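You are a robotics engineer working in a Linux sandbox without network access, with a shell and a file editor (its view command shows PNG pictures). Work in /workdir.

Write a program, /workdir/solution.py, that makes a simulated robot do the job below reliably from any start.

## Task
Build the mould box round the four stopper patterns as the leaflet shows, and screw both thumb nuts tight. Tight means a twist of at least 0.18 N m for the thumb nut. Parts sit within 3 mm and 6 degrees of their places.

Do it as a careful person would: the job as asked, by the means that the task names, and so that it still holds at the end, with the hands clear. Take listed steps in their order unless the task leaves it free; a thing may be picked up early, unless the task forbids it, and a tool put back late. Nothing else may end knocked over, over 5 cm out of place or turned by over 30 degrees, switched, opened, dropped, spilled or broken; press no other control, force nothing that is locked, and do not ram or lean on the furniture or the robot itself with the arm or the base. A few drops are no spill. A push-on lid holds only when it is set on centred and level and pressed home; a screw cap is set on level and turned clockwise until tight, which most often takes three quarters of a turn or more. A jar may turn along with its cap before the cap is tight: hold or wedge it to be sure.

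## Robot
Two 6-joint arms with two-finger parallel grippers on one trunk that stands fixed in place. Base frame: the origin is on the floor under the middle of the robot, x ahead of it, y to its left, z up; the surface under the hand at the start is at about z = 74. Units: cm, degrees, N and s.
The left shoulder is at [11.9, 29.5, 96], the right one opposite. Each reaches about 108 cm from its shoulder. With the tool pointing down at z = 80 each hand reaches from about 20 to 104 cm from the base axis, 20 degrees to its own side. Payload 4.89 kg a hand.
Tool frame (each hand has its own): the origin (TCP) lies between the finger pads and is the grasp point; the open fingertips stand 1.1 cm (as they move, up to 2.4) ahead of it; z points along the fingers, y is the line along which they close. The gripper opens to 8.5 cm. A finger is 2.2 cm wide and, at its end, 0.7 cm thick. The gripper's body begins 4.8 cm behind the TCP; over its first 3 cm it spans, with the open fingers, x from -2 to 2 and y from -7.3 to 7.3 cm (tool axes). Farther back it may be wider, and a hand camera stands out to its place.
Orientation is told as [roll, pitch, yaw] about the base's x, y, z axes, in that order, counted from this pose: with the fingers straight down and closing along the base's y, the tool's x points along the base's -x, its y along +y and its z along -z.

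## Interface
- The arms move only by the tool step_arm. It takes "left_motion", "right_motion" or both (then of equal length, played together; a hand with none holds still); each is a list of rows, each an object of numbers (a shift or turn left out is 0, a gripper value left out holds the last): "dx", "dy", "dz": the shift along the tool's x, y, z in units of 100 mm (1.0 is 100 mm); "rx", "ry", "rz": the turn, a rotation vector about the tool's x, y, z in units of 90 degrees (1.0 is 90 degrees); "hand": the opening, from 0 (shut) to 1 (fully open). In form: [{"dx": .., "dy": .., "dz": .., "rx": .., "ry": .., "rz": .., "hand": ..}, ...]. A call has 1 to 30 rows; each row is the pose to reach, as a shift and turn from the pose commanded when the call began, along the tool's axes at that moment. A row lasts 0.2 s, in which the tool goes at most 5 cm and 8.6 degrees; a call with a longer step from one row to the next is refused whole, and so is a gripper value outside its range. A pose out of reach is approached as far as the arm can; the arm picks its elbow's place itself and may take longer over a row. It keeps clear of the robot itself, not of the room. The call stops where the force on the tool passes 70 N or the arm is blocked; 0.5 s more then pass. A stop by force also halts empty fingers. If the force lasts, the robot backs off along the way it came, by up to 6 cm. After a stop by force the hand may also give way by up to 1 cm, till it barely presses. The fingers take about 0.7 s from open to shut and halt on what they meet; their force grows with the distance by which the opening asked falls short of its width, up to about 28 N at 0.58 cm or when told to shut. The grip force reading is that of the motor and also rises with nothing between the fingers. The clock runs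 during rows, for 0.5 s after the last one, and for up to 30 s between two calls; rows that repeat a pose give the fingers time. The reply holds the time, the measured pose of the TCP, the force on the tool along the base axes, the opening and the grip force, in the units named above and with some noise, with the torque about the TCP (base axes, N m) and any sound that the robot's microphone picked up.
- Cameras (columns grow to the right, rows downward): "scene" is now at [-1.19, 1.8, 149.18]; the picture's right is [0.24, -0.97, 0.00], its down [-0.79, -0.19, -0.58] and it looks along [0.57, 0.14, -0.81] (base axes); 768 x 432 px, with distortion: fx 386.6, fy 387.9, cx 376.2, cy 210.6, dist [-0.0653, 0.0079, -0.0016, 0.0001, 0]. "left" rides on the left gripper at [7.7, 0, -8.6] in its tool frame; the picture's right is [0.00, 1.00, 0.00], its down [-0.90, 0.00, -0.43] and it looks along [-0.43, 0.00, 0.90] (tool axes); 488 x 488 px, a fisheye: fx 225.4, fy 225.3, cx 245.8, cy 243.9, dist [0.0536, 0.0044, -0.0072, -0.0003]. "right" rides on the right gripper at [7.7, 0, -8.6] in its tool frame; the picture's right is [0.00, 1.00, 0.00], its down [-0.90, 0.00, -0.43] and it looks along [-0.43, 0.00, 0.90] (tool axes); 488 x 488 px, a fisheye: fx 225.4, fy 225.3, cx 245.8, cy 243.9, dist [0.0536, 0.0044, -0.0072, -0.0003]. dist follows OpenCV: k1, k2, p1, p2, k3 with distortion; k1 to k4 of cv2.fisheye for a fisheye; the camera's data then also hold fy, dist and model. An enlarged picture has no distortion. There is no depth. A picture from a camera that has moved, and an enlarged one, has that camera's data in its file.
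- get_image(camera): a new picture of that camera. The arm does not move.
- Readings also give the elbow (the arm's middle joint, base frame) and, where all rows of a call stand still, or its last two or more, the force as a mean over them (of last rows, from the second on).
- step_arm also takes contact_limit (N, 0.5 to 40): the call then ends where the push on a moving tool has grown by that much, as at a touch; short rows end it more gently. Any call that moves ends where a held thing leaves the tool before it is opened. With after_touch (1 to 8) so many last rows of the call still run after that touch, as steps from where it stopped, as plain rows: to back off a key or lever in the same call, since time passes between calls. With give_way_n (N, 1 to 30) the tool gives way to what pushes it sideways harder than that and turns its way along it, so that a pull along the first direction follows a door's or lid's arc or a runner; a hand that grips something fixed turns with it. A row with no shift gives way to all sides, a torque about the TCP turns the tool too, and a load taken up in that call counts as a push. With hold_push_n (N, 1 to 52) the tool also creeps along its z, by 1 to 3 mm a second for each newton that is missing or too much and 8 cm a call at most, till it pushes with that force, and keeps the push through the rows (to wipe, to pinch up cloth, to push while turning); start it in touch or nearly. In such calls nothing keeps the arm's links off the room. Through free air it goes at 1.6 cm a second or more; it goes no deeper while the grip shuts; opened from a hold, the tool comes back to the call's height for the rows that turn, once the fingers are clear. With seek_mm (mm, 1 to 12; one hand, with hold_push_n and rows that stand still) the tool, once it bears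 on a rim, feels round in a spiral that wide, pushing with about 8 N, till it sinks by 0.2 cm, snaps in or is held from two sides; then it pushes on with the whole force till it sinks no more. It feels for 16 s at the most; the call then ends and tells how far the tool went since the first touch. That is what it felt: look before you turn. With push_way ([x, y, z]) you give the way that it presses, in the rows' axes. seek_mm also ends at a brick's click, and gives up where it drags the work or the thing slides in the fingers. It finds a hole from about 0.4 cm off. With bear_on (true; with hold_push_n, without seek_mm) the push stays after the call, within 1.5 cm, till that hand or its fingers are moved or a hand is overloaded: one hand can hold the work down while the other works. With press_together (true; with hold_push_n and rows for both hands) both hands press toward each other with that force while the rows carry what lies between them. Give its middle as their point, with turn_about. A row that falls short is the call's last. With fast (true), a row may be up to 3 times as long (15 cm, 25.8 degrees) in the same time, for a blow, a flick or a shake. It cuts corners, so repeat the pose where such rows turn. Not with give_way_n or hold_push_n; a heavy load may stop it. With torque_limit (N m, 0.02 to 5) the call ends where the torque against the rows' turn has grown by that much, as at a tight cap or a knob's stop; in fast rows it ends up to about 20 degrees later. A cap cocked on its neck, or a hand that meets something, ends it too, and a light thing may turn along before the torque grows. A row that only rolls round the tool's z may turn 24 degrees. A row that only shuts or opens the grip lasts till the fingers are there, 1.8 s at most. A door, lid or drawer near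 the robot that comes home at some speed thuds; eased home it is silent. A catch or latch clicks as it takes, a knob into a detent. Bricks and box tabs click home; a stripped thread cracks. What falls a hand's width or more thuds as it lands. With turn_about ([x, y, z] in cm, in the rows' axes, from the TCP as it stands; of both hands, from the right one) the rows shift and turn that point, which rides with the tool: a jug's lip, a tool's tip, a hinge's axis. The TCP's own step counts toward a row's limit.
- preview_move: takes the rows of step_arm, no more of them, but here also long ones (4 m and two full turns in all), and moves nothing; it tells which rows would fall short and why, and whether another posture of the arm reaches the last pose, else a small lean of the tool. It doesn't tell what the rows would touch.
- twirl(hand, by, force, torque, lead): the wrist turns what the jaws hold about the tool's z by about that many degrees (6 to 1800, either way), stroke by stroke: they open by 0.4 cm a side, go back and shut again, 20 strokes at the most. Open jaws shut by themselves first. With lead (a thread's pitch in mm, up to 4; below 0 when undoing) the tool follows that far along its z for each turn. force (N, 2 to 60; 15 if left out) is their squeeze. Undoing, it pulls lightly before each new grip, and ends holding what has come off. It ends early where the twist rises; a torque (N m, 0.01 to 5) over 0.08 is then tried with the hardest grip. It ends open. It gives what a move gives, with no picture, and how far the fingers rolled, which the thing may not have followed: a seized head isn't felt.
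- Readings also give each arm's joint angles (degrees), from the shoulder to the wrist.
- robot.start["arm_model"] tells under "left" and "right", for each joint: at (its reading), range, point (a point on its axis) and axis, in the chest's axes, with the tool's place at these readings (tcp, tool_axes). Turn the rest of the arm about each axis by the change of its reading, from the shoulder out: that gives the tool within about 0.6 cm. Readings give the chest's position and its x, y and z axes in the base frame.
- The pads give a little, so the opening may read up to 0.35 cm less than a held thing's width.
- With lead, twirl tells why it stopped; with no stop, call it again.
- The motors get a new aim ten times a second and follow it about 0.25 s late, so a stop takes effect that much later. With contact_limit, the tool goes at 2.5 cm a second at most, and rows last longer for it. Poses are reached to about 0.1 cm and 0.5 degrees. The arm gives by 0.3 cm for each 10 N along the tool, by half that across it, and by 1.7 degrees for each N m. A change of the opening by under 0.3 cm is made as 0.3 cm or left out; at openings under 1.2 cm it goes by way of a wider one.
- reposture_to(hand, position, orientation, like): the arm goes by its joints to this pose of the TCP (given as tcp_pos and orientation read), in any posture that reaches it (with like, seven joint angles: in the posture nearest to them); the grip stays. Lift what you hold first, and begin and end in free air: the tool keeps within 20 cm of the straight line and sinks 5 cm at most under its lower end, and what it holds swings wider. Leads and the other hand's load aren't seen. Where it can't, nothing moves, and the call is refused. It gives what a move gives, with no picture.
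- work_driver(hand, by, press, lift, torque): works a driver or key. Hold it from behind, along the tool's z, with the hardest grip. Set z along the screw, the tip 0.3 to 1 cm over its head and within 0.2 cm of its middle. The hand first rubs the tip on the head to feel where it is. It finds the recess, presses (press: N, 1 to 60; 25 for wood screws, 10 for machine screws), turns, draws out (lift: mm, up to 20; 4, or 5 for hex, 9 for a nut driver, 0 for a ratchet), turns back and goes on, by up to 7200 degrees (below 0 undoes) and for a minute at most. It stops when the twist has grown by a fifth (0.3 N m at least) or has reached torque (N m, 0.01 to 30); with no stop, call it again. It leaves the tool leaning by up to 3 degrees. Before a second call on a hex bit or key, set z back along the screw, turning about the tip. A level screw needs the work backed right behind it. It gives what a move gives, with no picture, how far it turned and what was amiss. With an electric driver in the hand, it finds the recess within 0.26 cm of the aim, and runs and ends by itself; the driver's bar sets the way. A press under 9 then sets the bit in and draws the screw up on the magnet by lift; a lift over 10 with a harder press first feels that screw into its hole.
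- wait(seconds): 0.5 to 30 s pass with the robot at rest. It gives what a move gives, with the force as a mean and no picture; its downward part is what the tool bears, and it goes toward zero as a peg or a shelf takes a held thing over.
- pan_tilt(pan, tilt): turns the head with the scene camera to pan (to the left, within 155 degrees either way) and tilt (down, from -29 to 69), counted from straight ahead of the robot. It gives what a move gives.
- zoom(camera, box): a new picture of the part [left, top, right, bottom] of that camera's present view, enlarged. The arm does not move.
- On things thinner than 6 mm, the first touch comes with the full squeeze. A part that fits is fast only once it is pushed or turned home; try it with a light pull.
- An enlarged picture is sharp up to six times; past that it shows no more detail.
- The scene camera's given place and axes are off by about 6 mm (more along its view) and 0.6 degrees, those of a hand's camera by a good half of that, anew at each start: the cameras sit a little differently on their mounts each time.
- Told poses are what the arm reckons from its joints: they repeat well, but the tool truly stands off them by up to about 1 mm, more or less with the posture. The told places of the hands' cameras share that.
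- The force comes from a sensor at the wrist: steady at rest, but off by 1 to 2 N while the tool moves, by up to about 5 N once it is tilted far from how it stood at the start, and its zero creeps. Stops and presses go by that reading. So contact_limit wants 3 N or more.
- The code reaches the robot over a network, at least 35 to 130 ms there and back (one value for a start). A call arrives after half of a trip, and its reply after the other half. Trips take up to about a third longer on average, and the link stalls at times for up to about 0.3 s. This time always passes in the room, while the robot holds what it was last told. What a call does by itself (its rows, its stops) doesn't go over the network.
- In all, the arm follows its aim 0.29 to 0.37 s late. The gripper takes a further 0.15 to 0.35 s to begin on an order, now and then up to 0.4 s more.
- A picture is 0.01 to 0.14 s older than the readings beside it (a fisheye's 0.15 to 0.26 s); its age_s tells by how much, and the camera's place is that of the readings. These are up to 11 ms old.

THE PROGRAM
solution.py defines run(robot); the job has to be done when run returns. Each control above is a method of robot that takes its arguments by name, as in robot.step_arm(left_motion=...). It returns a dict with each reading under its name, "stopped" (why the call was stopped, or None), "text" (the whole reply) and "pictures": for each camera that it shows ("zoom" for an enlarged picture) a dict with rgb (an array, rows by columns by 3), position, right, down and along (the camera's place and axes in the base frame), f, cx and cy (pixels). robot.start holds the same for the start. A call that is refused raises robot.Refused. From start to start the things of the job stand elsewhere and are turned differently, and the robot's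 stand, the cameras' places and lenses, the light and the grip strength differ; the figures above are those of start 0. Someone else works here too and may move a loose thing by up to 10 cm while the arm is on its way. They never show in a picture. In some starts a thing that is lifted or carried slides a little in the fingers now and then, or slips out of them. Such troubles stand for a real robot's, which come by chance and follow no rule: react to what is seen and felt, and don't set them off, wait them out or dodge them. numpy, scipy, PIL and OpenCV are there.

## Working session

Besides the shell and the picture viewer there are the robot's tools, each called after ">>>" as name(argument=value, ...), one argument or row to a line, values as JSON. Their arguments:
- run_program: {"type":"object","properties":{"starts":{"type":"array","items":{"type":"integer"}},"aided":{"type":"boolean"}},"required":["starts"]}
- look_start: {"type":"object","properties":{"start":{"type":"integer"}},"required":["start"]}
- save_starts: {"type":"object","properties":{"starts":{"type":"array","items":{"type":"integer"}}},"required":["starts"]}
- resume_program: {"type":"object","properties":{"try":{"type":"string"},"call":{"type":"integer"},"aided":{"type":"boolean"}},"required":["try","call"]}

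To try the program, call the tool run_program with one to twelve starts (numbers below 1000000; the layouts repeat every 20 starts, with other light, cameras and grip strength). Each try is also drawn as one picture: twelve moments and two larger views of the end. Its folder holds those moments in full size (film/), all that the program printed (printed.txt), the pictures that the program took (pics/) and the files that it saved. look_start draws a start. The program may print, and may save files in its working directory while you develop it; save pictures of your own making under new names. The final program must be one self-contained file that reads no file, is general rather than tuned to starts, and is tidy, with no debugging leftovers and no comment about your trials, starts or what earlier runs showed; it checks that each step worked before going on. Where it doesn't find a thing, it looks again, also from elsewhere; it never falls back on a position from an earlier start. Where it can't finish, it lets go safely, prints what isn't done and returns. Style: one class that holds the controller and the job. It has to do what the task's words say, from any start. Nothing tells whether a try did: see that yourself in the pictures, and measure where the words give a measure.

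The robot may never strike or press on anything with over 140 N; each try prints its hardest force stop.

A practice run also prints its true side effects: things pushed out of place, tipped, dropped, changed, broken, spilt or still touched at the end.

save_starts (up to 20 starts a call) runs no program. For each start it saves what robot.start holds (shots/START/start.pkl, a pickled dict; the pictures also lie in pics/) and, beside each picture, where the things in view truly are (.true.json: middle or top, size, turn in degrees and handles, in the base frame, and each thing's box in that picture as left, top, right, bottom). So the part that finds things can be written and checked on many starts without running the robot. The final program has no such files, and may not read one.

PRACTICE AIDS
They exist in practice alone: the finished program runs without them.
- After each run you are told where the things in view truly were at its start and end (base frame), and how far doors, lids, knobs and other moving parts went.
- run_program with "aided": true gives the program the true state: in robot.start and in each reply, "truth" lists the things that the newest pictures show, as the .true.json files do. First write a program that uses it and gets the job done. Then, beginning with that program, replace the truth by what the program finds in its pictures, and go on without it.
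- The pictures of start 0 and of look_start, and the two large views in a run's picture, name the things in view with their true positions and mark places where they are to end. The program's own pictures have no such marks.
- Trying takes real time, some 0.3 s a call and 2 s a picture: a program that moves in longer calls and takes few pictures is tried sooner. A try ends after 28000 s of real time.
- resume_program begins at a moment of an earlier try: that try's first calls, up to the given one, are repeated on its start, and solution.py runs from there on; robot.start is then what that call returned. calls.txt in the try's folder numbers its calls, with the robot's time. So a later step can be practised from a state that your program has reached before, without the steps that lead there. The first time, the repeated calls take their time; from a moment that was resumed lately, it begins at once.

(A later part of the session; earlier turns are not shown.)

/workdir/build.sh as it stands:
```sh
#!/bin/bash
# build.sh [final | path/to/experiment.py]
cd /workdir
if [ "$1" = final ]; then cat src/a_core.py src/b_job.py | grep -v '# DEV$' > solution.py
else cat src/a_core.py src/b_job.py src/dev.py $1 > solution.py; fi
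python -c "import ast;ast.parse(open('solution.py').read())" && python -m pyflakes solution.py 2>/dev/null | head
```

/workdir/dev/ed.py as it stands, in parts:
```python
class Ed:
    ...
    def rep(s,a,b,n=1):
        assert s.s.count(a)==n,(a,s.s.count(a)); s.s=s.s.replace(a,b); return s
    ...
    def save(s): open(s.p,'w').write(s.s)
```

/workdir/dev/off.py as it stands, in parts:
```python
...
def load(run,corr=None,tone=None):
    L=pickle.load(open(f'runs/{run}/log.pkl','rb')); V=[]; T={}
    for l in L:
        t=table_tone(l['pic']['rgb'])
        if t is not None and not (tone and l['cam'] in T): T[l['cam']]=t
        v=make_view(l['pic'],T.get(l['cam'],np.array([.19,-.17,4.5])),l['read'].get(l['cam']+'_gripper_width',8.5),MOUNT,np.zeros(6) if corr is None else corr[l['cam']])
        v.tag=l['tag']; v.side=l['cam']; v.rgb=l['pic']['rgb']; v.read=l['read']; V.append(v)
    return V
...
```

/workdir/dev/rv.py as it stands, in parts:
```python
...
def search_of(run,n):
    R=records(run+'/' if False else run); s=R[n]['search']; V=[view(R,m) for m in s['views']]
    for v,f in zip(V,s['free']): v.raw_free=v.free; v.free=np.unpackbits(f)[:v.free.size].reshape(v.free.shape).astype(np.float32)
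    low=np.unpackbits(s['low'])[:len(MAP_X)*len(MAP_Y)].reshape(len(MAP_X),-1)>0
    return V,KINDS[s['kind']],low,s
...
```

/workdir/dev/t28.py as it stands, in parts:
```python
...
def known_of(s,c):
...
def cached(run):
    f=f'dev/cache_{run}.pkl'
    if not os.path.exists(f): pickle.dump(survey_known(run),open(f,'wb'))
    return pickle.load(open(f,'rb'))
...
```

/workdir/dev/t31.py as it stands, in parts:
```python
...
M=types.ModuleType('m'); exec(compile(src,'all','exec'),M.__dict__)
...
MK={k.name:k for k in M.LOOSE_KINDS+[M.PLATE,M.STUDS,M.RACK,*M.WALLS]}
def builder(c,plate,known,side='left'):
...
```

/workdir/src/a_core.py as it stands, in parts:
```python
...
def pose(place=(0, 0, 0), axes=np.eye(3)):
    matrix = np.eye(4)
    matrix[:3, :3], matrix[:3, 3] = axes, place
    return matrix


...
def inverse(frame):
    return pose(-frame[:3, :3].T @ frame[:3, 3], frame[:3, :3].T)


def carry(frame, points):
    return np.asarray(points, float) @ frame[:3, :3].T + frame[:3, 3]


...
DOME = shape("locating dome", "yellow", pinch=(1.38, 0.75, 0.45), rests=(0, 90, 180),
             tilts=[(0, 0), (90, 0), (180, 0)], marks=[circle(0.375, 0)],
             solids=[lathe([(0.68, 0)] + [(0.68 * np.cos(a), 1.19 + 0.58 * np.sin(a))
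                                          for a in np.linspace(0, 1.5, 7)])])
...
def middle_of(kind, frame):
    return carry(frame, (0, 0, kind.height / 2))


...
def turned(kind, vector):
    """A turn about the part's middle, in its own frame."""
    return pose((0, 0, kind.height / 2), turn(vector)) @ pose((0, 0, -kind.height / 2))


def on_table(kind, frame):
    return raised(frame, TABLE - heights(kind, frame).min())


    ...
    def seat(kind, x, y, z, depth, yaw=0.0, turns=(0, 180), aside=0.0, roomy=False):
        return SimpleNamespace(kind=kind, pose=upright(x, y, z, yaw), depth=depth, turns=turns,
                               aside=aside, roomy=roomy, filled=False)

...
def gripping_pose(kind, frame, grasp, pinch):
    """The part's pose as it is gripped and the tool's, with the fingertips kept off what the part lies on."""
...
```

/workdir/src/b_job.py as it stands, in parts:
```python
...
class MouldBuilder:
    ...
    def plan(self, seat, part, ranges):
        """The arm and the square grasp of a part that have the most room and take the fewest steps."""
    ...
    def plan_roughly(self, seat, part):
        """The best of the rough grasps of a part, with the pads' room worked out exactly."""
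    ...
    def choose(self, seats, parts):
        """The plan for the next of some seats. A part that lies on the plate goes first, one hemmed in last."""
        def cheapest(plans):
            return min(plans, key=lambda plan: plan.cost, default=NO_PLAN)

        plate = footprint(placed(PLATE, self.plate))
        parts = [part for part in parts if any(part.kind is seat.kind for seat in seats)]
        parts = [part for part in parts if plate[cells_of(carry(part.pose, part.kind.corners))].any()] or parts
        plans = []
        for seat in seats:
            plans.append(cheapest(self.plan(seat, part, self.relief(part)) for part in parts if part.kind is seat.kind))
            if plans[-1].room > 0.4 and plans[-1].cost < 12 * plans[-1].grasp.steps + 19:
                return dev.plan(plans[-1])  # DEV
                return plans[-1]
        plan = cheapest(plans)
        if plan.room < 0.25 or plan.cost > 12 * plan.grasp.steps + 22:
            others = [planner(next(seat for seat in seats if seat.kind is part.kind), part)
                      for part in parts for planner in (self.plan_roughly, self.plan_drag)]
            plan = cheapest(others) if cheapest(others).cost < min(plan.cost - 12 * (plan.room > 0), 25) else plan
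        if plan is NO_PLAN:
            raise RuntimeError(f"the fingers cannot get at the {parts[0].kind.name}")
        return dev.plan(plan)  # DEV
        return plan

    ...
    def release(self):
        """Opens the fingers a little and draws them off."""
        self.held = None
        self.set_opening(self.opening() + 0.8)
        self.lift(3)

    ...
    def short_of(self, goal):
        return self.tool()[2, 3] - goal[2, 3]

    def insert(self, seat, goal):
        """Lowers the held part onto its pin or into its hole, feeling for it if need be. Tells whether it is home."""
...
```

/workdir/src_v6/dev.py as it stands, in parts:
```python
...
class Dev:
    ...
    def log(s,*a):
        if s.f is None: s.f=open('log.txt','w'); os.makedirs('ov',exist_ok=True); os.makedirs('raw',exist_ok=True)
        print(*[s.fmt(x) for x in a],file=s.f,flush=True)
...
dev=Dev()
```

```bash
cd /workdir && cat > dev/t54.py <<'E'
from t31 import *
for a in sys.argv[1:]:
    run,n=a.split(':'); n=int(n); f=f'/tmp/reloc_{run}_{n}.pkl'
    V,k,low,s=search_of(run,n); c=cached(run); known=known_of(s,c); F=pickle.load(open(f,'rb'))
    b=builder(c,s['plate'],known); part=SimpleNamespace(kind=MK[k.name],pose=F[0].pose); b.parts.append(part)
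    seats=[x for x in b.seats if x.kind is part.kind and not x.filled]
    print(a,'local',carry(inverse(b.plate),M.middle_of(part.kind,part.pose)))
    p=b.plan_roughly(seats[0],part)
    if p is M.NO_PLAN: print('no plan'); continue
    M.dev.plan(p)
    _,T=M.gripping_pose(part.kind,part.pose,p.grasp,p.pinch); L=inverse(b.plate)@T; print(L)
E
python dev/t54.py 020_start2013:116 020_start2015:142 020_start2017:194; sed -n 700,1045p src/a_core.py
```

```text
020_start2013:116 local [-3.98 -1.64  2.65]
plan locating dome left [71.95,1.,76.67] pitch 0 slant 0 edge False steps 0 room -0.03 cost 35.72 direct False ROUGH w 1.38 open 2.13 shift -0.22 base 15.44 z [-0.49,-0.08,-0.87] y [-0.24,0.97,0.04]
[[-0.21  0.98 -0.07 -3.89]
 [ 0.84  0.22  0.5  -3.45]
 [ 0.5   0.04 -0.87  4.52]
 [ 0.    0.    0.    1.  ]]
020_start2015:142 local [-3.51 -1.62  2.72]
plan locating dome left [51.69,9.31,76.76] pitch 0 slant 0 edge False steps 0 room -0.01 cost 29.78 direct False ROUGH w 1.38 open 2.58 shift 0 base 13.43 z [-0.7,-0.09,-0.71] y [-0.13,0.99,-0.]
[[-0.    1.   -0.   -3.5 ]
 [ 0.71  0.    0.71 -3.83]
 [ 0.71 -0.   -0.71  4.08]
 [ 0.    0.    0.    1.  ]]
020_start2017:194 local [ 3.38 -1.68  2.71]
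plan locating dome left [68.68,23.11,76.71] pitch 0 slant 0 edge False steps 0 room -0.15 cost 49.99 direct False ROUGH w 1.38 open 2.13 shift 0.22 base 16.43 z [-0.71,0.03,-0.71] y [0.05,1.,0.]
[[ 0.03  1.    0.03  3.5 ]
 [ 0.71 -0.04  0.71 -3.89]
 [ 0.71 -0.   -0.71  4.06]
 [ 0.    0.    0.    1.  ]]
    starts = np.cumsum(length) - length
    leg = np.searchsorted(starts, marks, side="right") - 1
    share = ((marks - starts[leg]) / length[leg])[:, None]
    normal = ahead[leg][:, ::-1] * (1, -1) / length[leg, None]
    return loop[leg] * (1 - share) + np.roll(loop, -1, 0)[leg] * share, normal


def outside(outline, pixels):
    """How far the pixels lie outside the convex hull of an outline, below 0 if within."""
    corners = cv2.convexHull(outline.astype(np.float32))[:, 0]
    outward = (np.roll(corners, -1, 0) - corners)[:, ::-1] * (1, -1)
    outward /= np.linalg.norm(outward, axis=1, keepdims=True) + 1e-9
    return (pixels @ outward.T - (corners * outward).sum(1)).max(1)


def trace(view, kind, frame, spacing=4.0):
    """The points of a part where the view shows an edge, their normals in the picture,
    and whether each lies on the silhouette (its normal then points outward)."""
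    def flat(points):
        return project(view, carry(frame, points))

    found, outlines = [], [flat(solid) for solid in kind.solids]
    for solid, outline in zip(kind.solids, outlines):
        hull = cv2.convexHull(outline.astype(np.float32), returnPoints=False)[:, 0]
        points, normals = along_loop(solid[hull], outline[hull], spacing)
        keep = np.ones(len(points), bool)
        for other in outlines:
            keep &= other is outline or outside(other, flat(points) + 1.5 * normals) > 1.0
        found.append((points[keep], normals[keep], np.ones(keep.sum(), bool)))
    eye = inverse(view.sight @ frame)[2, 3]
    for mark in kind.marks:
        if eye > kind.height if mark[0, 2] > 0 else eye < 0:
            points, normals = along_loop(mark, flat(mark), spacing)
            found.append((points, normals, np.zeros(len(points), bool)))
    for far, near in (bore if eye > 0 else bore[::-1] for bore in kind.bores):
        points, normals = along_loop(far, flat(far), spacing)
        keep = outside(flat(near), flat(points)) < -1.0
        found.append((points[keep], normals[keep], np.zeros(keep.sum(), bool)))
    points, normals, outer = (np.concatenate(column) for column in zip(*found))
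    shown = pick_pixels(view.free, project(view, carry(frame, points))[None])[0] > 0.99
    return points[shown], normals[shown], outer[shown]


def find_edges(view, kind, frame, radius):
    """Looks for each traced point's edge within radius pixels along its normal.

    Gives the points, the normals, the edges' pixels and a weight (0 where there is none)."""
    points, normals, outer = trace(view, kind, frame)
    if len(points) < 4:
        return np.zeros((0, 3)), np.zeros((0, 2)), np.zeros((0, 2)), np.zeros(0)
    pixels = project(view, carry(frame, points))
    steps = np.arange(-radius - 3, radius + 3.1, 0.5)
    lines = pixels[:, None] + steps[:, None] * normals[:, None]
    tangents = normals[:, None, ::-1] * (1, -1)
    root = np.sqrt(sum(pick_pixels(view.rgb, lines + side * tangents) + 6.0 for side in (-1, 0, 1)) / 3 / view.light)
    colours = 2 * root - root.mean(2, keepdims=True)
    slope = np.linalg.norm(ndimage.gaussian_filter1d(colours, 1.5, axis=1, order=1), axis=2) * 2
    own = pick_pixels(colour_score(view, kind.colour), lines)
    drop = np.roll(own, 5, 1) - np.roll(own, -5, 1)
    merit = np.sqrt(slope) * np.where(outer[:, None], np.clip(0.35 + drop, 0.1, 1), 1)
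    merit *= np.exp(-0.5 * (steps / (0.5 + radius)) ** 2) * (np.abs(steps) <= radius)
    merit *= (slope >= np.roll(slope, 1, 1)) & (slope >= np.roll(slope, -1, 1))
    merit *= pick_pixels(view.free, lines) > 0.99
    rows, best = np.arange(len(points)), np.clip(merit.argmax(1), 1, len(steps) - 2)
    before, peak, after = (slope[rows, best + i] for i in (-1, 0, 1))
    offset = steps[best] + 0.25 * np.clip((before - after) / (before - 2 * peak + after - 1e-9), -1, 1)
    return points, normals, pixels + offset[:, None] * normals, ramp(peak, 0.012, 0.04) * (merit.max(1) > 0)


def fit(views, kind, frame, spread, search=0.25, base_axes=False):
    """Pulls a part's pose onto the edges in the views.

    spread holds how far each of its six freedoms (about its middle, in its own or the base's axes)
    may be off, search how far the edges may be. Gives the pose and the share of edges that agree,
    which is lowered where those disagree that tell how far along its x the part lies."""
    stiffness = 1 / np.maximum(np.asarray(spread, float), 1e-4) ** 2
    centre = pose((0, 0, kind.height / 2), frame[:3, :3].T if base_axes else np.eye(3))
    total, current, support = np.zeros(6), frame, 0.0
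    for share in (1.0, 0.6, 0.35, 0.2, 0.0, 0.0) if views else ():
        sightings = []
        for view in views:
            depth = max(carry(view.sight, current[:3, 3])[2], 4.0)
            radius = max(2.5, share * search * view.focal / depth)
            sightings.append((view, radius, *find_edges(view, kind, current, radius)))
        for _ in range(3):
            curvature, pull, agreed, telling = np.diag(stiffness), -stiffness * total, [], []
            for view, radius, points, normals, edges, weight in sightings:
                local = carry(view.sight @ current, points)
                miss = ((edges - project(view, carry(current, points))) * normals).sum(1)
                towards = np.c_[normals, -(normals * local[:, :2]).sum(1) / local[:, 2]]
                towards = towards * view.focal / local[:, 2:] @ (view.sight @ current @ centre)[:3, :3]
                slope = np.c_[towards, np.radians(np.cross(carry(inverse(centre), points), towards))]
                agreed.append((np.abs(miss) < 1.0 + view.focal / 1500) * (weight if kind.flat else weight > 0))
                telling.append((towards @ centre[0, :3]) ** 2)
                weight = weight / (1 + (3 * miss / radius) ** 2) / 4
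                curvature = curvature + slope.T @ (slope * weight[:, None])
                pull = pull + slope.T @ (weight * miss)
            total = total + np.linalg.solve(curvature, pull)
            current = rigid(frame @ centre @ nudge(total) @ inverse(centre))
        agreed, telling = np.concatenate(agreed), np.concatenate(telling)
        support = np.count_nonzero(agreed) / max(len(agreed), 25)
        support = min(support, (support + telling @ agreed / (telling.sum() + 1e-9)) / 2)
    return current, float(support)


def fit_along(views, kind, frame, spread, reach, **options):
    """Like fit, but a long part is also tried up to reach cm farther along either way, coarsely and then finely."""
    def merit(option):
        return option[1] - 0.06 * min(abs((inverse(frame) @ option[0])[0, 3]), 1)

    best = fit(views, kind, frame, spread, **options)
    for stride, count in ((0.5, int(reach / 0.5)), (0.15, 2)) if kind.flat and reach else ():
        start = (inverse(frame) @ best[0])[0, 3]
        for index, way in product(range(1, count + 1), (-1, 1)):
            if best[1] < 0.85:
                trial = fit(views, kind, frame @ pose((start + way * index * stride, 0, 0)), spread, **options)
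                best = max(best, trial, key=merit)
    return best


def remeasure(view, kind, frame):
    """The pose of a resting part from one view of where it was, or None if it is not there.

    A part that is hidden keeps its pose."""
    tilt = tilt_of(frame)
    if tilt < 10:
        spread = (0.5, 0.5, 0.6 * (kind is FUNNEL), 3 * (kind in WALLS), 0, 8 * bool(kind.fold))
    else:
        spread = (0.5, 0.5, 0, 0, 0, 8 * (tilt < 170 or bool(kind.fold)))
    seen, support = fit_along([view], kind, frame, spread, 1.0, search=0.35, base_axes=tilt >= 10)
    if support < 0.75:
        trial = fit([view], kind, confirm([view], kind, frame, slack=1.0)[1], spread, 0.35, base_axes=tilt >= 10)
        seen, support = max((seen, support), trial, key=lambda option: option[1])
    hit = match(view, kind, seen, 0.1)
    dev.fit(None, "part", view, kind, frame, seen, hit[0] if hit else 0, support)  # DEV
    if support > (0.55 if kind.flat else 0.4 if hit and hit[0] > 0.3 else 0.6):
        return seen
    return None if kind.flat or match(view, kind, frame, 0.1) else frame


def fit_plate(views, frame):
    """The plate's pose and the share of its edges that agree, from a pose that may be 2 cm off."""
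    best = (frame, 0.0)
    for x, y in product((0, -1.2, 1.2), repeat=2):
        if best[1] < 0.9:
            trial, _ = fit(views, PLATE, frame @ pose((x, y, 0)), (1, 1, 0.3, 0, 0, 2), search=1.0)
            best = max(best, fit(views, PLATE, trial, (0.5, 0.5, 0.3, 0, 0, 1), 0.4), key=lambda option: option[1])
    return best


def calibrate(groups, frame):
    """Finds from views of the base plate how the camera truly sits on its mount.

    Within a group of views only the wrist has rolled, so they share the arm's own small error.
    Gives the camera's correction, the plate's pose and the share of edges that agree."""
    sightings = []
    for group, views in enumerate(groups):
        for view in views:
            seen, support = fit_plate([view], frame)
            sightings += [(group, view, *find_edges(view, PLATE, seen, 2.5))] * (support > 0.75)
    if len(sightings) < 7:
        raise LookupError("the base plate could not be measured")

    def misses(guess):
        found = []
        for group, view, points, normals, edges, weight in sightings:
            plate = pose(guess[9:].reshape(-1, 3)[group]) @ frame @ upright(*guess[6:8], 0, guess[8])
            trial = SimpleNamespace(sight=inverse(view.told @ nudge(guess[:6])), focal=view.focal, centre=view.centre)
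            found.append(((edges - project(trial, carry(plate, points))) * normals).sum(1)[weight > 0.3])
        return np.concatenate(found)

    guess = np.zeros(9 + 3 * len(groups))
    for scale in (5.0, 0.4):
        guess = least_squares(lambda step: np.r_[scale * np.arcsinh(misses(step) / scale), 2 * step[:6],
                                                 15 * step[9:]], guess).x
    agreed = np.abs(misses(guess)) < 1.0
    return guess[:6], frame @ upright(*guess[6:8], 0, guess[8]), agreed.sum() / max(len(agreed), 100)


def ring_colours(views, frame):
    """How well each ring of the plate (rows) shows each pattern's colour (columns)."""
    shares = np.zeros((len(RING_X), len(PATTERNS)))
    for row, x in enumerate(RING_X):
        spots = [(view, project(view, carry(frame, circle(1.0, DECK, x)))[None]) for view in views]
        shown = sum(pick_pixels(view.free, spot).sum() for view, spot in spots)
        for column, colour in enumerate(PATTERNS):
            shares[row, column] = sum(pick_pixels(colour_score(view, colour) * view.free, spot).sum()
                                      for view, spot in spots) / max(shown, 20)
    return shares


def read_rings(views, frame):
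    """The colours of the plate's rings, along its x."""
    colours = [list(PATTERNS)[column] for column in ring_colours(views, frame).argmax(1)]
    if len(set(colours)) < len(PATTERNS):
        raise LookupError("the rings of the base plate could not be told apart")
    return colours


# ---------------------------------------------------------------------- maps of the table

CELL = 0.3
MAP_X, MAP_Y = np.arange(18, 122, CELL), np.arange(-66, 80, CELL)
MAP_ORIGIN = np.array([MAP_X[0], MAP_Y[0]])
LEVELS = np.array([0.6, 1.3, 1.95, 2.3, 2.9, 3.3, 3.7, 4.7, 5.4, 6.1, 6.4, 7.1, 7.9, 8.6, 9.8, 11, 13, 15, 17, 20,
                   23, 26, 29, 60])


def from_above(view, image, z):
    """A picture laid out on the map's cells as if all that it shows were at the level z."""
    lens = np.array([[view.focal, 0, view.centre[0]], [0, view.focal, view.centre[1]], [0, 0, 1]])
    cells = np.array([[0, CELL, MAP_X[0]], [CELL, 0, MAP_Y[0]], [0, 0, z], [0, 0, 1]])
    warp = lens @ view.sight[:3] @ cells
    ahead = warp[2, 0] * np.arange(len(MAP_Y)) + warp[2, 1] * np.arange(len(MAP_X))[:, None] + warp[2, 2] > 1
    return ahead * cv2.warpPerspective(image, warp, (len(MAP_Y), len(MAP_X)),
                                       flags=cv2.INTER_LINEAR | cv2.WARP_INVERSE_MAP)


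def colour_map(views, colour, levels, least=0.7):
    """For each cell, the share of the views (counted as at least so many) that show the colour there at the levels."""
    total, count = np.zeros((2, len(MAP_X), len(MAP_Y)), np.float32)
    for view in views:
        for z in levels:
            total += from_above(view, colour_score(view, colour) * view.free, z)
            count += from_above(view, view.free, z)
    return total / np.maximum(count, least * len(levels))


def footprint(solids, margin=0.0):
    """The map's cells under the solids (base frame)."""
    mask = paint(np.zeros((len(MAP_X), len(MAP_Y)), np.uint8),
                 [((solid[:, :2] - MAP_ORIGIN) / CELL)[:, ::-1] for solid in solids])
    size = 2 * int(round(margin / CELL)) + 1
    return cv2.dilate(mask, cv2.getStructuringElement(cv2.MORPH_ELLIPSE, (size, size))) > 0


def candidates(views, kind, count, where=None):
    """The upright poses on the table at which the views best show a part's colour and plan."""
    levels = TABLE + kind.foot + kind.height * np.array([0.45, 0.7, 0.95])
    return best_places(colour_map(views, kind.colour, levels), kind, count, where)


def covered_map(views, z):
    """For each cell, how surely something at the level z hides the table from all the views."""
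    seen = sum(from_above(view, view.free, z) for view in views) > 1.5
    return ramp(colour_map(views, "table", [z]), 0.33, 0) * seen


def best_places(evidence, kind, count, where):
    """The upright poses on the table at which a part's plan best fits a patch of a map."""
    half = int(np.hypot(*kind.half) / CELL + 5)
    best, best_yaw = np.full(evidence.shape, -1.0, np.float32), np.zeros(evidence.shape)
    for yaw in np.arange(0, 180, 2.5) if kind.fold == 180 else [0.0]:
        plan = [(solid[:, :2] / CELL + half)[:, ::-1] for solid in placed(kind, upright(0, 0, 0, yaw))]
        inside = paint(np.zeros((2 * half + 1,) * 2, np.uint8), plan)
        around = cv2.dilate(inside, np.ones((9, 9))) - cv2.dilate(inside, np.ones((3, 3)))
        response = cv2.filter2D(evidence, -1, (inside / inside.sum() - around / around.sum()).astype(np.float32))
        best_yaw[response > best] = yaw
        best = np.maximum(best, response)
    if where is not None:
        best[~where] = -1
    found = []
    while len(found) < count and best.max() > 0.1:
        i, j = np.unravel_index(best.argmax(), best.shape)
        found.append(upright(MAP_X[i], MAP_Y[j], TABLE + kind.foot, best_yaw[i, j]))
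        best[footprint(placed(kind, found[-1]), 1.0)] = -1
    return found


def confirm(views, kind, frame, slack=0.5):
    """How well the views together show the part near the pose, and the pose they agree on."""
    best, yaws = (0.0, frame), {45: range(-18, 19, 9), 90: range(-45, 45, 15), 180: (-2, -1, 0, 1, 2)}
    for yaw in yaws.get(kind.fold, [0]) if tilt_of(frame) < 10 else [0]:
        trial = frame @ upright(0, 0, 0, yaw)
        hits = sorted(filter(None, (match(view, kind, trial, slack) for view in views)), key=lambda hit: -hit[0])
        hits = hits[:int(np.ceil(0.75 * len(hits)))]
        if hits and np.mean([hit[0] for hit in hits]) > best[0]:
            place = np.median([hit[1][:3, 3] for hit in hits], axis=0)
            best = (float(np.mean([hit[0] for hit in hits])), pose(place, trial[:3, :3]))
    return best


def carve(views, known):
    """The height of what stands on the table besides the known solids.

    A place is empty down to the lowest level through which the views see the table. What hides the
    table from a straight line up to its far edge is a leaflet that leans back, and then comes the wall."""
    height = np.full((len(MAP_X), len(MAP_Y)), 8.5, np.float32)
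    bare = [np.maximum(colour_score(view, "table"), cover(view, known)) * view.free for view in views]
    for z in (6.0, 4.6, 3.2, 2.2, 1.2, 0.0):
        clear = sum(from_above(view, image, TABLE + z) for view, image in zip(views, bare))
        seen = sum(from_above(view, view.free, TABLE + z) for view in views)
        height[clear > np.clip(0.35 * seen, 0.5, 2.2)] = z
    height = ndimage.grey_opening(height, 3)
    patches, _ = ndimage.label(ndimage.binary_opening(height == 0, np.ones((7, 7))))
    table = patches == np.bincount(patches[patches > 0]).argmax()
    far, span = (table * MAP_X[:, None]).max(0), int(15 / CELL)
    straight = ndimage.grey_dilation((ndimage.morphological_gradient(far, span) < 2.5) & (far > 60), span)
    behind = MAP_X[:, None] - np.maximum(far, 60)
    height = np.where(behind > 0, np.clip(np.where(straight, 2.0 * behind + 0.6, np.maximum(2.6 * behind, 8.5)), 0, 29),
                      height)
    height[MAP_X > np.percentile(far[far > 0], 85) + CELL] = 60
    return height


def tops_of(height, solids):
    """A map of heights with the solids added."""
    height = height.copy()
    for solid in solids:
        height[footprint([solid]) & (height < solid[:, 2].max() - TABLE)] = solid[:, 2].max() - TABLE
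    return height


def relief(height, solids):
    """For each of the LEVELS, how far each cell is from anything that rises over the level below."""
    tops = tops_of(height, solids)
    return np.array([CELL * (cv2.distanceTransform((tops <= level).astype(np.uint8), cv2.DIST_L2, 5) - 0.5)
                     for level in np.r_[0.1, LEVELS[:-1]]])


def cells_of(points):
    cells = np.round((points[:, :2] - MAP_ORIGIN) / CELL).astype(int)
    return tuple(np.clip(cells, 0, (len(MAP_X) - 1, len(MAP_Y) - 1)).T)


def clearance(ranges, points):
    """How far each point keeps off the things in a relief."""
    rows, columns = cells_of(points)
    return np.maximum(ranges[:, rows, columns], points[:, 2] - TABLE - LEVELS[:, None]).min(0)


def facets(things, point, radius):
    """The planes round the solids near a point, and where each solid's begin. They take in what lies under it.

    The plate and the rack are set a little lower, since the fingertips may come down on them."""
    sets = []
    for kind, frame in things:
        for solid in placed(kind, raised(frame, -0.2 * (kind in (PLATE, RACK)))):
            if np.linalg.norm(solid - point, axis=1).min() < radius or kind.size > 3.5:
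                planes = ConvexHull(np.vstack([solid, solid * (1, 1, 0)])).equations
                sets.append(planes[np.unique(np.round(6 * planes[:, :3]), axis=0, return_index=True)[1]])
    return np.vstack(sets), np.cumsum([0] + [len(planes) for planes in sets[:-1]])


def depth_clear(bounds, points):
    """How far the points keep off the solids within some facets, below 0 if they are inside one."""
```

```bash
cd /workdir && python - <<'E'
import sys; sys.path.insert(0,'dev')
from ed import Ed
Ed('src/b_job.py').rep("""            plan = cheapest(others) if cheapest(others).cost < min(plan.cost - 12 * (plan.room > 0), 25) else plan
""","""            limit = min(plan.cost - 12, 25) if plan.room > 0 else min(plan.cost, 45)
            plan = cheapest(others) if cheapest(others).cost < limit else plan
""").save()
E
cat > dev/x_flip2.py <<'E'


def experiment(b):
    survey=b.survey; insert=b.insert; state={'n':0}
    def fake():
        survey()
        d=[p for p in b.parts if p.kind is DOME]
        for p in d[:2]: p.pose=on_table(DOME,p.pose@turned(DOME,(180,0,0)))
        dev.log('FAKE flip'); b.steps=b.steps[:2]
    def loose_insert(seat,goal):
        ok=insert(seat,goal)
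        if not ok and seat.kind is DOME and b.short_of(goal)<0.35 and state['n']==0 and NOOK:
            state['n']=1; dev.log('FAKE release'); b.release(); return True
        return ok
    b.survey=fake; b.insert=loose_insert
    b.run()
NOOK=True
E
./build.sh dev/x_flip2.py
```

```text
(no output)
```

>>> run_program(
  starts=[2013,2015,2016,2017],
)

```text
start 2013: the program ran to its end; ended at 1100 s after 542 calls; force stops 0; side effects: none; picture: runs/021_start2013/film.png
truly, at the start (base frame, cm): mould box base middle [70.2, 4.9, 78.8], turned -89.0 degrees; ball stopper pattern middle [94.4, -32.6, 76.2], turned 30.0 degrees; faceted stopper pattern middle [73.5, -13.6, 76.2], turned 106.0 degrees; pointed stopper pattern middle [81.3, -19.8, 76.5], turned 137.0 degrees; drum stopper pattern middle [52.1, 4.8, 76.0], turned 165.0 degrees; locating dome middle [80.4, -37.2, 74.9], turned -153.0 degrees; locating dome middle [53.8, -32.6, 74.9], turned 60.0 degrees; locating dome middle [66.0, -20.9, 74.9], turned 36.0 degrees; locating dome middle [73.4, -29.7, 74.9], turned 78.0 degrees; corner post middle [89.8, 41.6, 77.5], turned 84.0 degrees; corner post middle [54.0, 11.7, 77.5], turned -62.0 degrees; corner post middle [79.0, 43.0, 77.5], turned 165.0 degrees; corner post middle [52.1, 24.8, 77.5], turned -170.0 degrees; long wall middle [65.0, 36.0, 77.5], turned -88.0 degrees; long wall middle [69.4, 36.2, 77.5], turned -88.0 degrees; short wall middle [73.7, 41.1, 77.5], turned -88.0 degrees
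truly, at the end (base frame, cm): mould box base middle [70.2, 4.9, 78.8], turned -89.0 degrees; ball stopper pattern middle [70.2, 10.1, 78.0], turned 165.0 degrees; faceted stopper pattern middle [70.2, 6.6, 78.0], turned 136.0 degrees; pointed stopper pattern middle [70.3, 3.2, 78.3], turned -177.0 degrees; drum stopper pattern middle [70.3, -0.1, 77.8], turned 135.0 degrees; locating dome middle [72.9, 1.6, 76.7], turned 10.0 degrees; locating dome middle [67.4, 8.3, 76.7], turned 61.0 degrees; locating dome middle [67.5, 1.5, 76.7], turned 36.0 degrees; locating dome middle [72.8, 8.4, 76.7], turned -1.0 degrees; corner post middle [89.8, 41.6, 77.5], turned 84.0 degrees; corner post middle [54.0, 11.7, 77.5], turned -62.0 degrees; corner post middle [79.0, 43.0, 77.5], turned 165.0 degrees; corner post middle [52.1, 24.8, 77.5], turned -170.0 degrees; long wall middle [65.0, 36.0, 77.5], turned -88.0 degrees; long wall middle [69.4, 36.2, 77.5], turned -88.0 degrees; short wall middle [73.7, 41.1, 77.5], turned -88.0 degrees
Not done: 4 x corner post, 2 x long wall, 2 x short wall, 1 x clamp bar, 2 x thumb nut, 1 x funnel, tightening the thumb nuts

start 2015: the program ran to its end; ended at 1101 s after 535 calls; force stops 0; side effects: none; picture: runs/021_start2015/film.png
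truly, at the start (base frame, cm): mould box base middle [49.6, 12.5, 78.8], turned -83.0 degrees; ball stopper pattern middle [62.9, 9.0, 76.2], turned 175.0 degrees; faceted stopper pattern middle [71.6, -4.2, 76.2], turned 123.0 degrees; pointed stopper pattern middle [63.9, -21.1, 76.5], turned 72.0 degrees; drum stopper pattern middle [54.8, -33.2, 76.0], turned 87.0 degrees; locating dome middle [37.4, -16.1, 74.9], turned -151.0 degrees; locating dome middle [49.2, -22.2, 74.9], turned 46.0 degrees; locating dome middle [44.8, -12.9, 74.9], turned -8.0 degrees; locating dome middle [68.1, 4.9, 74.9], turned 51.0 degrees; corner post middle [91.9, 49.6, 77.5], turned 89.0 degrees; corner post middle [78.7, 45.5, 77.5], turned 122.0 degrees; corner post middle [42.3, 30.7, 77.5], turned -166.0 degrees; corner post middle [69.7, 22.2, 77.5], turned 171.0 degrees; long wall middle [63.1, 40.4, 77.5], turned -98.0 degrees; long wall middle [67.4, 39.8, 77.5], turned -98.0 degrees; short wall middle [72.4, 43.9, 77.5], turned -98.0 degrees
truly, at the end (base frame, cm): mould box base middle [49.6, 12.5, 78.8], turned -83.0 degrees; ball stopper pattern middle [48.9, 17.6, 78.0], turned 107.0 degrees; faceted stopper pattern middle [49.4, 14.2, 78.0], turned 97.0 degrees; pointed stopper pattern middle [49.8, 10.8, 78.3], turned -160.0 degrees; drum stopper pattern middle [50.2, 7.4, 77.8], turned -146.0 degrees; locating dome middle [52.7, 9.5, 76.7], turned -147.0 degrees; locating dome middle [47.3, 8.8, 76.7], turned 38.0 degrees; locating dome middle [51.8, 16.2, 76.7], turned -14.0 degrees; locating dome middle [46.4, 15.6, 76.7], turned 73.0 degrees; corner post middle [91.9, 49.6, 77.5], turned 89.0 degrees; corner post middle [78.7, 45.5, 77.5], turned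 122.0 degrees; corner post middle [42.3, 30.7, 77.5], turned -166.0 degrees; corner post middle [69.7, 22.2, 77.5], turned 171.0 degrees; long wall middle [63.1, 40.4, 77.5], turned -98.0 degrees; long wall middle [67.4, 39.8, 77.5], turned -98.0 degrees; short wall middle [72.4, 43.9, 77.5], turned -98.0 degrees
Not done: 4 x corner post, 2 x long wall, 2 x short wall, 1 x clamp bar, 2 x thumb nut, 1 x funnel, tightening the thumb nuts

start 2016: the program ran to its end; ended at 1072 s after 525 calls; force stops 0; side effects: none; picture: runs/021_start2016/film.png
truly, at the start (base frame, cm): mould box base middle [64.5, 7.0, 78.8], turned -175.0 degrees; ball stopper pattern middle [60.0, -6.8, 76.2], turned -55.0 degrees; faceted stopper pattern middle [57.7, -15.8, 76.2], turned 119.0 degrees; pointed stopper pattern middle [63.9, -22.4, 76.5], turned -27.0 degrees; drum stopper pattern middle [52.7, -28.2, 76.0], turned 52.0 degrees; locating dome middle [76.5, -19.2, 74.9], turned -105.0 degrees; locating dome middle [87.8, -32.9, 74.9], turned -88.0 degrees; locating dome middle [89.0, -24.8, 74.9], turned 32.0 degrees; locating dome middle [88.2, -19.6, 74.9], turned 22.0 degrees; corner post middle [93.1, 33.7, 77.5], turned -54.0 degrees; corner post middle [76.7, 45.1, 77.5], turned 19.0 degrees; corner post middle [54.4, 20.5, 77.5], turned 141.0 degrees; corner post middle [64.3, 24.3, 77.5], turned 105.0 degrees; long wall middle [68.8, 27.0, 77.5], turned -90.0 degrees; long wall middle [73.2, 27.0, 77.5], turned -90.0 degrees; short wall middle [77.6, 31.8, 77.5], turned -90.0 degrees
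truly, at the end (base frame, cm): mould box base middle [64.5, 7.0, 78.8], turned -175.0 degrees; ball stopper pattern middle [69.6, 7.4, 78.0], turned -66.0 degrees; faceted stopper pattern middle [66.2, 7.1, 78.0], turned 140.0 degrees; pointed stopper pattern middle [62.8, 6.8, 78.3], turned -23.0 degrees; drum stopper pattern middle [59.5, 6.6, 77.8], turned 57.0 degrees; locating dome middle [60.9, 9.4, 76.7], turned -25.0 degrees; locating dome middle [67.7, 9.9, 76.7], turned 7.0 degrees; locating dome middle [61.3, 4.0, 76.7], turned -46.0 degrees; locating dome middle [68.2, 4.5, 76.7], turned -92.0 degrees; corner post middle [93.1, 33.7, 77.5], turned -54.0 degrees; corner post middle [76.7, 45.1, 77.5], turned 19.0 degrees; corner post middle [54.4, 20.5, 77.5], turned 141.0 degrees; corner post middle [64.3, 24.3, 77.5], turned 105.0 degrees; long wall middle [68.8, 27.0, 77.5], turned -90.0 degrees; long wall middle [73.2, 27.0, 77.5], turned -90.0 degrees; short wall middle [77.6, 31.8, 77.5], turned -90.0 degrees
Not done: 4 x corner post, 2 x long wall, 2 x short wall, 1 x clamp bar, 2 x thumb nut, 1 x funnel, tightening the thumb nuts

start 2017: the program ran to its end; ended at 1061 s after 546 calls; force stops 0; side effects: none; picture: runs/021_start2017/film.png
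truly, at the start (base frame, cm): mould box base middle [67.0, 19.5, 78.8], turned -90.0 degrees; ball stopper pattern middle [95.4, -7.4, 76.2], turned 71.0 degrees; faceted stopper pattern middle [51.4, 25.8, 76.2], turned -107.0 degrees; pointed stopper pattern middle [80.4, -5.0, 76.5], turned -115.0 degrees; drum stopper pattern middle [51.4, 5.3, 76.0], turned 134.0 degrees; locating dome middle [72.9, -7.4, 74.9], turned 159.0 degrees; locating dome middle [53.0, 16.9, 74.9], turned -169.0 degrees; locating dome middle [57.6, -8.9, 74.9], turned -178.0 degrees; locating dome middle [82.8, 3.9, 74.9], turned 72.0 degrees; corner post middle [76.3, 28.0, 77.5], turned -10.0 degrees; corner post middle [52.4, 41.8, 77.5], turned -139.0 degrees; corner post middle [98.7, 49.5, 77.5], turned -18.0 degrees; corner post middle [56.1, 29.4, 77.5], turned -174.0 degrees; long wall middle [66.2, 47.0, 77.5], turned -103.0 degrees; long wall middle [70.5, 46.0, 77.5], turned -103.0 degrees; short wall middle [75.8, 49.7, 77.5], turned -103.0 degrees
truly, at the end (base frame, cm): mould box base middle [67.0, 19.5, 78.8], turned -90.0 degrees; ball stopper pattern middle [67.0, 24.6, 78.0], turned -19.0 degrees; faceted stopper pattern middle [67.0, 21.3, 78.0], turned -180.0 degrees; pointed stopper pattern middle [67.0, 17.8, 78.3], turned -145.0 degrees; drum stopper pattern middle [67.0, 14.5, 77.8], turned 75.0 degrees; locating dome middle [64.3, 16.2, 76.7], turned -171.0 degrees; locating dome middle [64.3, 22.9, 76.7], turned -154.0 degrees; locating dome middle [69.7, 16.1, 76.7], turned 46.0 degrees; locating dome middle [69.7, 22.9, 76.7], turned -69.0 degrees; corner post middle [76.3, 28.0, 77.5], turned -10.0 degrees; corner post middle [52.4, 41.8, 77.5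], turned -139.0 degrees; corner post middle [98.7, 49.5, 77.5], turned -18.0 degrees; corner post middle [56.1, 29.4, 77.5], turned -174.0 degrees; long wall middle [66.2, 47.0, 77.5], turned -103.0 degrees; long wall middle [70.5, 46.0, 77.5], turned -103.0 degrees; short wall middle [75.8, 49.7, 77.5], turned -103.0 degrees
Not done: 4 x corner post, 2 x long wall, 2 x short wall, 1 x clamp bar, 2 x thumb nut, 1 x funnel, tightening the thumb nuts
```

```bash
cd /workdir; for s in 2013 2015 2016 2017; do grep -E "TROUBLE|END|^plan loc|located|FAKE|pressed" runs/021_start$s/log.txt | tail -n +6 | cut -c1-170; echo; done
```

```text
plan locating dome right [53.79,-32.59,74.88] pitch -0.00 slant 0 edge False steps 0 room 5.76 cost 0.61 direct True
pressed: left 0.00 off [-0.06,0.03,-0.]
plan locating dome right [66.1,-20.83,74.88] pitch -0.00 slant 0 edge False steps 0 room 2.11 cost 0.16 direct True
pressed: left -0.06 off [-0.02,-0.04,0.06]
plan locating dome right [80.53,-37.1,74.88] pitch 180.00 slant -45 edge False steps 1 room 2.13 cost 22.68 direct False
plan locating dome right [62.01,-24.02,74.68] pitch 90.00 slant -45 edge False steps 0 room 2.19 cost 10.57 direct False
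plan locating dome right [62.01,-23.97,74.88] pitch -0.00 slant 0 edge False steps 0 room 5.25 cost 0.16 direct True
pressed: left 0.06 off [0.31,-0.35,-0.06]
FAKE release
located locating dome [109, 110, 111, 112] [72.18,1.26,76.69] tilt 180.00 yaw -1.36 scores 0.96 0.21 0.18
located locating dome [113, 114, 115, 116] [72.21,1.26,76.69] tilt 180.00 yaw -17.84 scores 0.98 0.27 0.00
plan locating dome left [72.21,1.26,76.69] pitch 0 slant 0 edge False steps 0 room 0.01 cost 25.12 direct False ROUGH w 1.38 open 2.58 shift 0 base 11.43 z [-0.26,0.01,-0
plan locating dome left [53.01,-0.09,74.88] pitch -180.00 slant -45 edge False steps 1 room 2.80 cost 22.54 direct False
plan locating dome left [46.97,-0.07,74.68] pitch 90.00 slant -45 edge False steps 0 room 3.51 cost 10.66 direct False
plan locating dome left [47.,3.03,74.88] pitch -0.00 slant 0 edge False steps 0 room 2.85 cost 0.04 direct True
pressed: left -0.01 off [0.03,-0.01,0.01]
plan locating dome right [73.5,-29.66,74.88] pitch -180.00 slant 45 edge False steps 1 room 1.65 cost 23.33 direct False
plan locating dome right [62.04,-23.99,74.68] pitch 90.00 slant -45 edge False steps 0 room 2.07 cost 10.62 direct False
plan locating dome right [62.03,-23.97,74.88] pitch -0.00 slant 0 edge False steps 0 room 5.25 cost 0.62 direct True
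pressed: left 0.30 off [-0.96,-0.45,-0.3]
pressed: left -0.11 off [0.45,-0.12,0.11]
pressed: left -0.09 off [0.38,-0.3,0.1]
pressed: left 0.09 off [0.53,-0.01,-0.13]
TROUBLE RuntimeError('the locating dome did not go home')
located locating dome [165, 166, 167, 168] [52.59,-0.19,74.89] tilt 180.00 yaw 10.86 scores 0.92 0.05
located locating dome [169, 170, 171, 172] [52.6,-0.17,74.86] tilt 180.00 yaw 2.55 scores 1.03
plan locating dome right [52.6,-0.17,74.86] pitch 180.00 slant -45 edge False steps 1 room 2.37 cost 22.52 direct False
plan locating dome right [53.05,-3.04,74.68] pitch 90.00 slant -45 edge False steps 0 room 2.53 cost 10.58 direct False
plan locating dome left [52.99,-0.,74.88] pitch -0.00 slant 0 edge False steps 0 room 4.10 cost 0.34 direct True
pressed: left -0.03 off [0.02,-0.02,0.03]
END filled 8 calls 542 real 1444.31 sim 1099.50

plan locating dome left [68.1,4.84,74.88] pitch -0.00 slant 0 edge False steps 0 room 3.87 cost 0.05 direct True
pressed: left -0.03 off [-0.02,0.03,0.03]
plan locating dome right [49.2,-22.23,74.88] pitch -0.00 slant 0 edge False steps 0 room 3.99 cost 0.95 direct True
pressed: left -0.05 off [-0.05,-0.,0.05]
plan locating dome right [37.39,-16.1,74.88] pitch -180.00 slant -45 edge False steps 1 room 2.43 cost 22.51 direct False
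plan locating dome right [37.99,-21.01,74.68] pitch 90.00 slant -45 edge False steps 0 room 3.51 cost 10.58 direct False
plan locating dome right [56.,-14.97,74.88] pitch -0.00 slant 0 edge False steps 0 room 4.77 cost 0.69 direct True
pressed: left -0.15 off [0.11,-0.42,0.15]
FAKE release
located locating dome [109, 110, 111, 112] [52.17,9.04,76.52] tilt 180.00 yaw -0.89 scores 0.96 0.25 0.11
located locating dome [113, 114, 115, 116] [52.,9.,76.69] tilt 160.58 yaw -1.54 scores 0.93
plan locating dome left [52.,9.,76.69] pitch 0 slant 0 edge False steps 0 room 0.09 cost 14.47 direct False ROUGH w 1.38 open 2.13 shift -0.22 base 6.44 z [-0.26,-0.02,-0
plan locating dome left [65.06,11.97,74.88] pitch -180.00 slant -45 edge False steps 1 room 2.61 cost 22.56 direct False
plan locating dome left [65.,9.04,74.68] pitch 90.00 slant -45 edge False steps 0 room 2.16 cost 10.60 direct False
plan locating dome left [65.02,8.96,74.88] pitch -0.00 slant 0 edge False steps 0 room 4.11 cost 0.05 direct True
pressed: left 0.03 off [-0.04,-0.01,-0.03]
plan locating dome right [44.82,-12.99,74.88] pitch -180.00 slant -45 edge False steps 1 room 2.01 cost 22.83 direct False
plan locating dome right [56.01,-11.95,74.68] pitch 90.00 slant -45 edge False steps 0 room 3.51 cost 10.52 direct False
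plan locating dome right [55.19,-12.44,74.68] pitch 90.00 slant -45 edge False steps 0 room 3.51 cost 10.51 direct False
plan locating dome left [58.98,-9.01,74.88] pitch -0.00 slant 0 edge False steps 0 room 3.87 cost 0.96 direct True
TROUBLE LookupError('the fingers missed the locating dome')
located locating dome [148, 149, 150, 151] [58.94,-9.34,74.69] tilt 90.98 yaw 116.61 scores 0.98 0.05
located locating dome [152, 153, 154, 155] [58.96,-9.33,74.73] tilt 90.84 yaw 116.72 scores 0.96
plan locating dome right [58.96,-9.33,74.73] pitch 90.84 slant -45 edge False steps 0 room 3.51 cost 10.90 direct False
plan locating dome left [68.03,-3.04,74.88] pitch -0.00 slant 0 edge False steps 0 room 3.09 cost 0.56 direct True
TROUBLE LookupError('the locating dome slipped out of the fingers')
located locating dome [163, 164, 165, 166] [74.74,20.91,74.69] tilt 92.06 yaw -148.69 scores 0.98 0.52 0.31
located locating dome [167, 168, 169, 170] [74.71,20.92,74.68] tilt 89.78 yaw -147.05 scores 0.96 0.53
plan locating dome left [74.71,20.92,74.68] pitch 0 slant 0 edge False steps 0 room 0.06 cost 16.39 direct False ROUGH w 1.77 open 2.52 shift 0.22 base 6.40 z [-0.22,-0.1
plan locating dome left [65.02,9.01,74.68] pitch 90.00 slant -45 edge False steps 0 room 1.95 cost 10.64 direct False
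plan locating dome left [65.02,8.96,74.88] pitch -0.00 slant 0 edge False steps 0 room 4.17 cost 0.04 direct True
pressed: left 0.00 off [-0.02,-0.,-0.]
END filled 8 calls 535 real 1351.62 sim 1100.80

plan locating dome right [87.75,-32.87,74.88] pitch -0.00 slant 0 edge False steps 0 room 2.71 cost 0.81 direct True
pressed: left 0.01 off [0.01,0.03,-0.01]
plan locating dome right [76.44,-19.12,74.88] pitch -0.00 slant 0 edge False steps 0 room 1.96 cost 0.84 direct True
pressed: left -0.04 off [-0.02,0.03,0.04]
plan locating dome right [88.95,-24.72,74.88] pitch 180.00 slant -45 edge False steps 1 room 2.43 cost 22.64 direct False
plan locating dome right [65.03,-18.01,74.68] pitch 90.00 slant -45 edge False steps 0 room 2.53 cost 10.53 direct False
plan locating dome right [65.04,-17.98,74.88] pitch -0.00 slant 0 edge False steps 0 room 5.30 cost 0.36 direct True
pressed: left -0.08 off [0.47,-0.07,0.08]
FAKE release
located locating dome [109, 110, 111, 112] [61.47,3.12,76.68] tilt 180.00 yaw 0.06 scores 0.97 0.38 0.32
located locating dome [113, 114, 115, 116] [61.47,3.12,76.76] tilt 180.00 yaw 1.88 scores 1.02
plan locating dome right [61.47,3.12,76.76] pitch 180.00 slant 45 edge False steps 1 room 0.39 cost 31.34 direct False
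plan locating dome right [56.04,-8.97,74.68] pitch 90.00 slant -45 edge False steps 0 room 2.16 cost 10.64 direct False
plan locating dome right [55.96,-8.98,74.88] pitch -0.00 slant 0 edge False steps 0 room 3.43 cost 0.36 direct True
pressed: left 0.01 off [-0.02,0.04,-0.01]
plan locating dome right [88.26,-19.57,74.88] pitch -180.00 slant 45 edge False steps 1 room 0.82 cost 25.95 direct False
plan locating dome right [62.07,-18.02,74.68] pitch 90.00 slant -45 edge False steps 0 room 3.19 cost 10.61 direct False
plan locating dome right [64.99,-17.95,74.88] pitch -0.00 slant 0 edge False steps 0 room 5.30 cost 0.40 direct True
pressed: left -0.07 off [0.49,-0.24,0.07]
pressed: left -0.06 off [0.59,0.04,0.06]
pressed: left -0.08 off [0.39,0.36,0.08]
pressed: left -0.05 off [0.42,-0.38,0.05]
TROUBLE RuntimeError('the locating dome did not go home')
located locating dome [161, 162, 163, 164] [61.7,-9.05,74.88] tilt 180.00 yaw -2.50 scores 0.98 0.28
located locating dome [165, 166, 167, 168] [61.69,-9.05,74.88] tilt 180.00 yaw -1.66 scores 0.99
plan locating dome right [61.69,-9.05,74.88] pitch 180.00 slant -45 edge False steps 1 room 2.79 cost 22.53 direct False
plan locating dome right [62.04,-9.04,74.68] pitch 90.00 slant -45 edge False steps 0 room 2.07 cost 10.56 direct False
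plan locating dome right [61.97,-9.03,74.88] pitch -0.00 slant 0 edge False steps 0 room 3.51 cost 0.40 direct True
pressed: left -0.02 off [-0.02,-0.,0.02]
END filled 8 calls 525 real 1388.95 sim 1072.20

plan locating dome left [52.95,17.21,74.88] pitch -0.00 slant 0 edge False steps 0 room 4.59 cost 0.01 direct True
pressed: left 0.04 off [-0.03,-0.02,-0.04]
plan locating dome left [72.9,-7.28,74.88] pitch -0.00 slant 0 edge False steps 0 room 2.32 cost 0.50 direct True
pressed: left -0.02 off [-0.06,-0.02,0.02]
plan locating dome right [57.7,-8.85,74.88] pitch -180.00 slant -45 edge False steps 1 room 3.75 cost 22.81 direct False
plan locating dome right [61.97,-5.99,74.68] pitch 90.00 slant -45 edge False steps 0 room 2.03 cost 10.57 direct False
plan locating dome left [55.99,-0.04,74.88] pitch -0.00 slant 0 edge False steps 0 room 3.39 cost 0.34 direct True
pressed: left -0.15 off [0.45,-0.25,0.15]
FAKE release
located locating dome [115, 116, 117, 118] [68.74,16.11,76.73] tilt 180.00 yaw -0.39 scores 0.90 0.23 0.18
located locating dome [119, 120, 121, 122] [68.73,16.11,76.72] tilt 180.00 yaw -12.74 scores 0.95 0.26
plan locating dome left [68.73,16.11,76.72] pitch 0 slant 0 edge False steps 0 room 0.01 cost 22.91 direct False ROUGH w 1.38 open 2.13 shift -0.22 base 9.43 z [-0.26,-0.
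plan locating dome left [49.99,15.01,74.88] pitch -180.00 slant -45 edge False steps 1 room 2.43 cost 22.50 direct False
plan locating dome left [49.99,15.01,74.68] pitch 90.00 slant -45 edge False steps 0 room 2.53 cost 10.56 direct False
plan locating dome left [49.96,14.98,74.88] pitch -0.00 slant 0 edge False steps 0 room 5.12 cost 0.02 direct True
pressed: left -0.02 off [-0.02,0.03,0.02]
plan locating dome right [82.8,4.06,74.88] pitch 180.00 slant -45 edge False steps 1 room 0.75 cost 27.40 direct False
plan locating dome right [61.99,-5.98,74.68] pitch 90.00 slant -45 edge False steps 0 room 2.03 cost 10.57 direct False
plan locating dome left [56.01,-0.06,74.88] pitch -0.00 slant 0 edge False steps 0 room 3.39 cost 0.33 direct True
pressed: left -0.19 off [0.36,-0.4,0.19]
pressed: left -0.20 off [0.45,0.05,0.2]
pressed: left -0.19 off [0.46,0.12,0.19]
pressed: left -0.18 off [0.4,-0.36,0.18]
TROUBLE RuntimeError('the locating dome did not go home')
located locating dome [171, 172, 173, 174] [50.84,21.13,74.69] tilt 91.20 yaw -104.98 scores 0.95 0.04
located locating dome [175, 176, 177, 178] [50.84,21.12,74.73] tilt 93.06 yaw -103.92 scores 0.94
plan locating dome right [50.84,21.12,74.73] pitch 93.06 slant -45 edge False steps 0 room 2.11 cost 12.44 direct False
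plan locating dome left [55.96,-0.02,74.88] pitch -0.00 slant 0 edge False steps 0 room 3.27 cost 0.33 direct True
pressed: left -0.09 off [-0.02,-0.03,0.09]
END filled 8 calls 546 real 1358.09 sim 1060.70
```

```bash
cd /workdir && ./build.sh final && python dev/lint.py; awk 'length>120' solution.py | head; wc -l solution.py; cp -r src src_v7; cp solution.py final_v7.py; ./build.sh
```

```text
once: ['__init__'] [] []
classes ['MouldBuilder'] lines 2104
2104 solution.py
```

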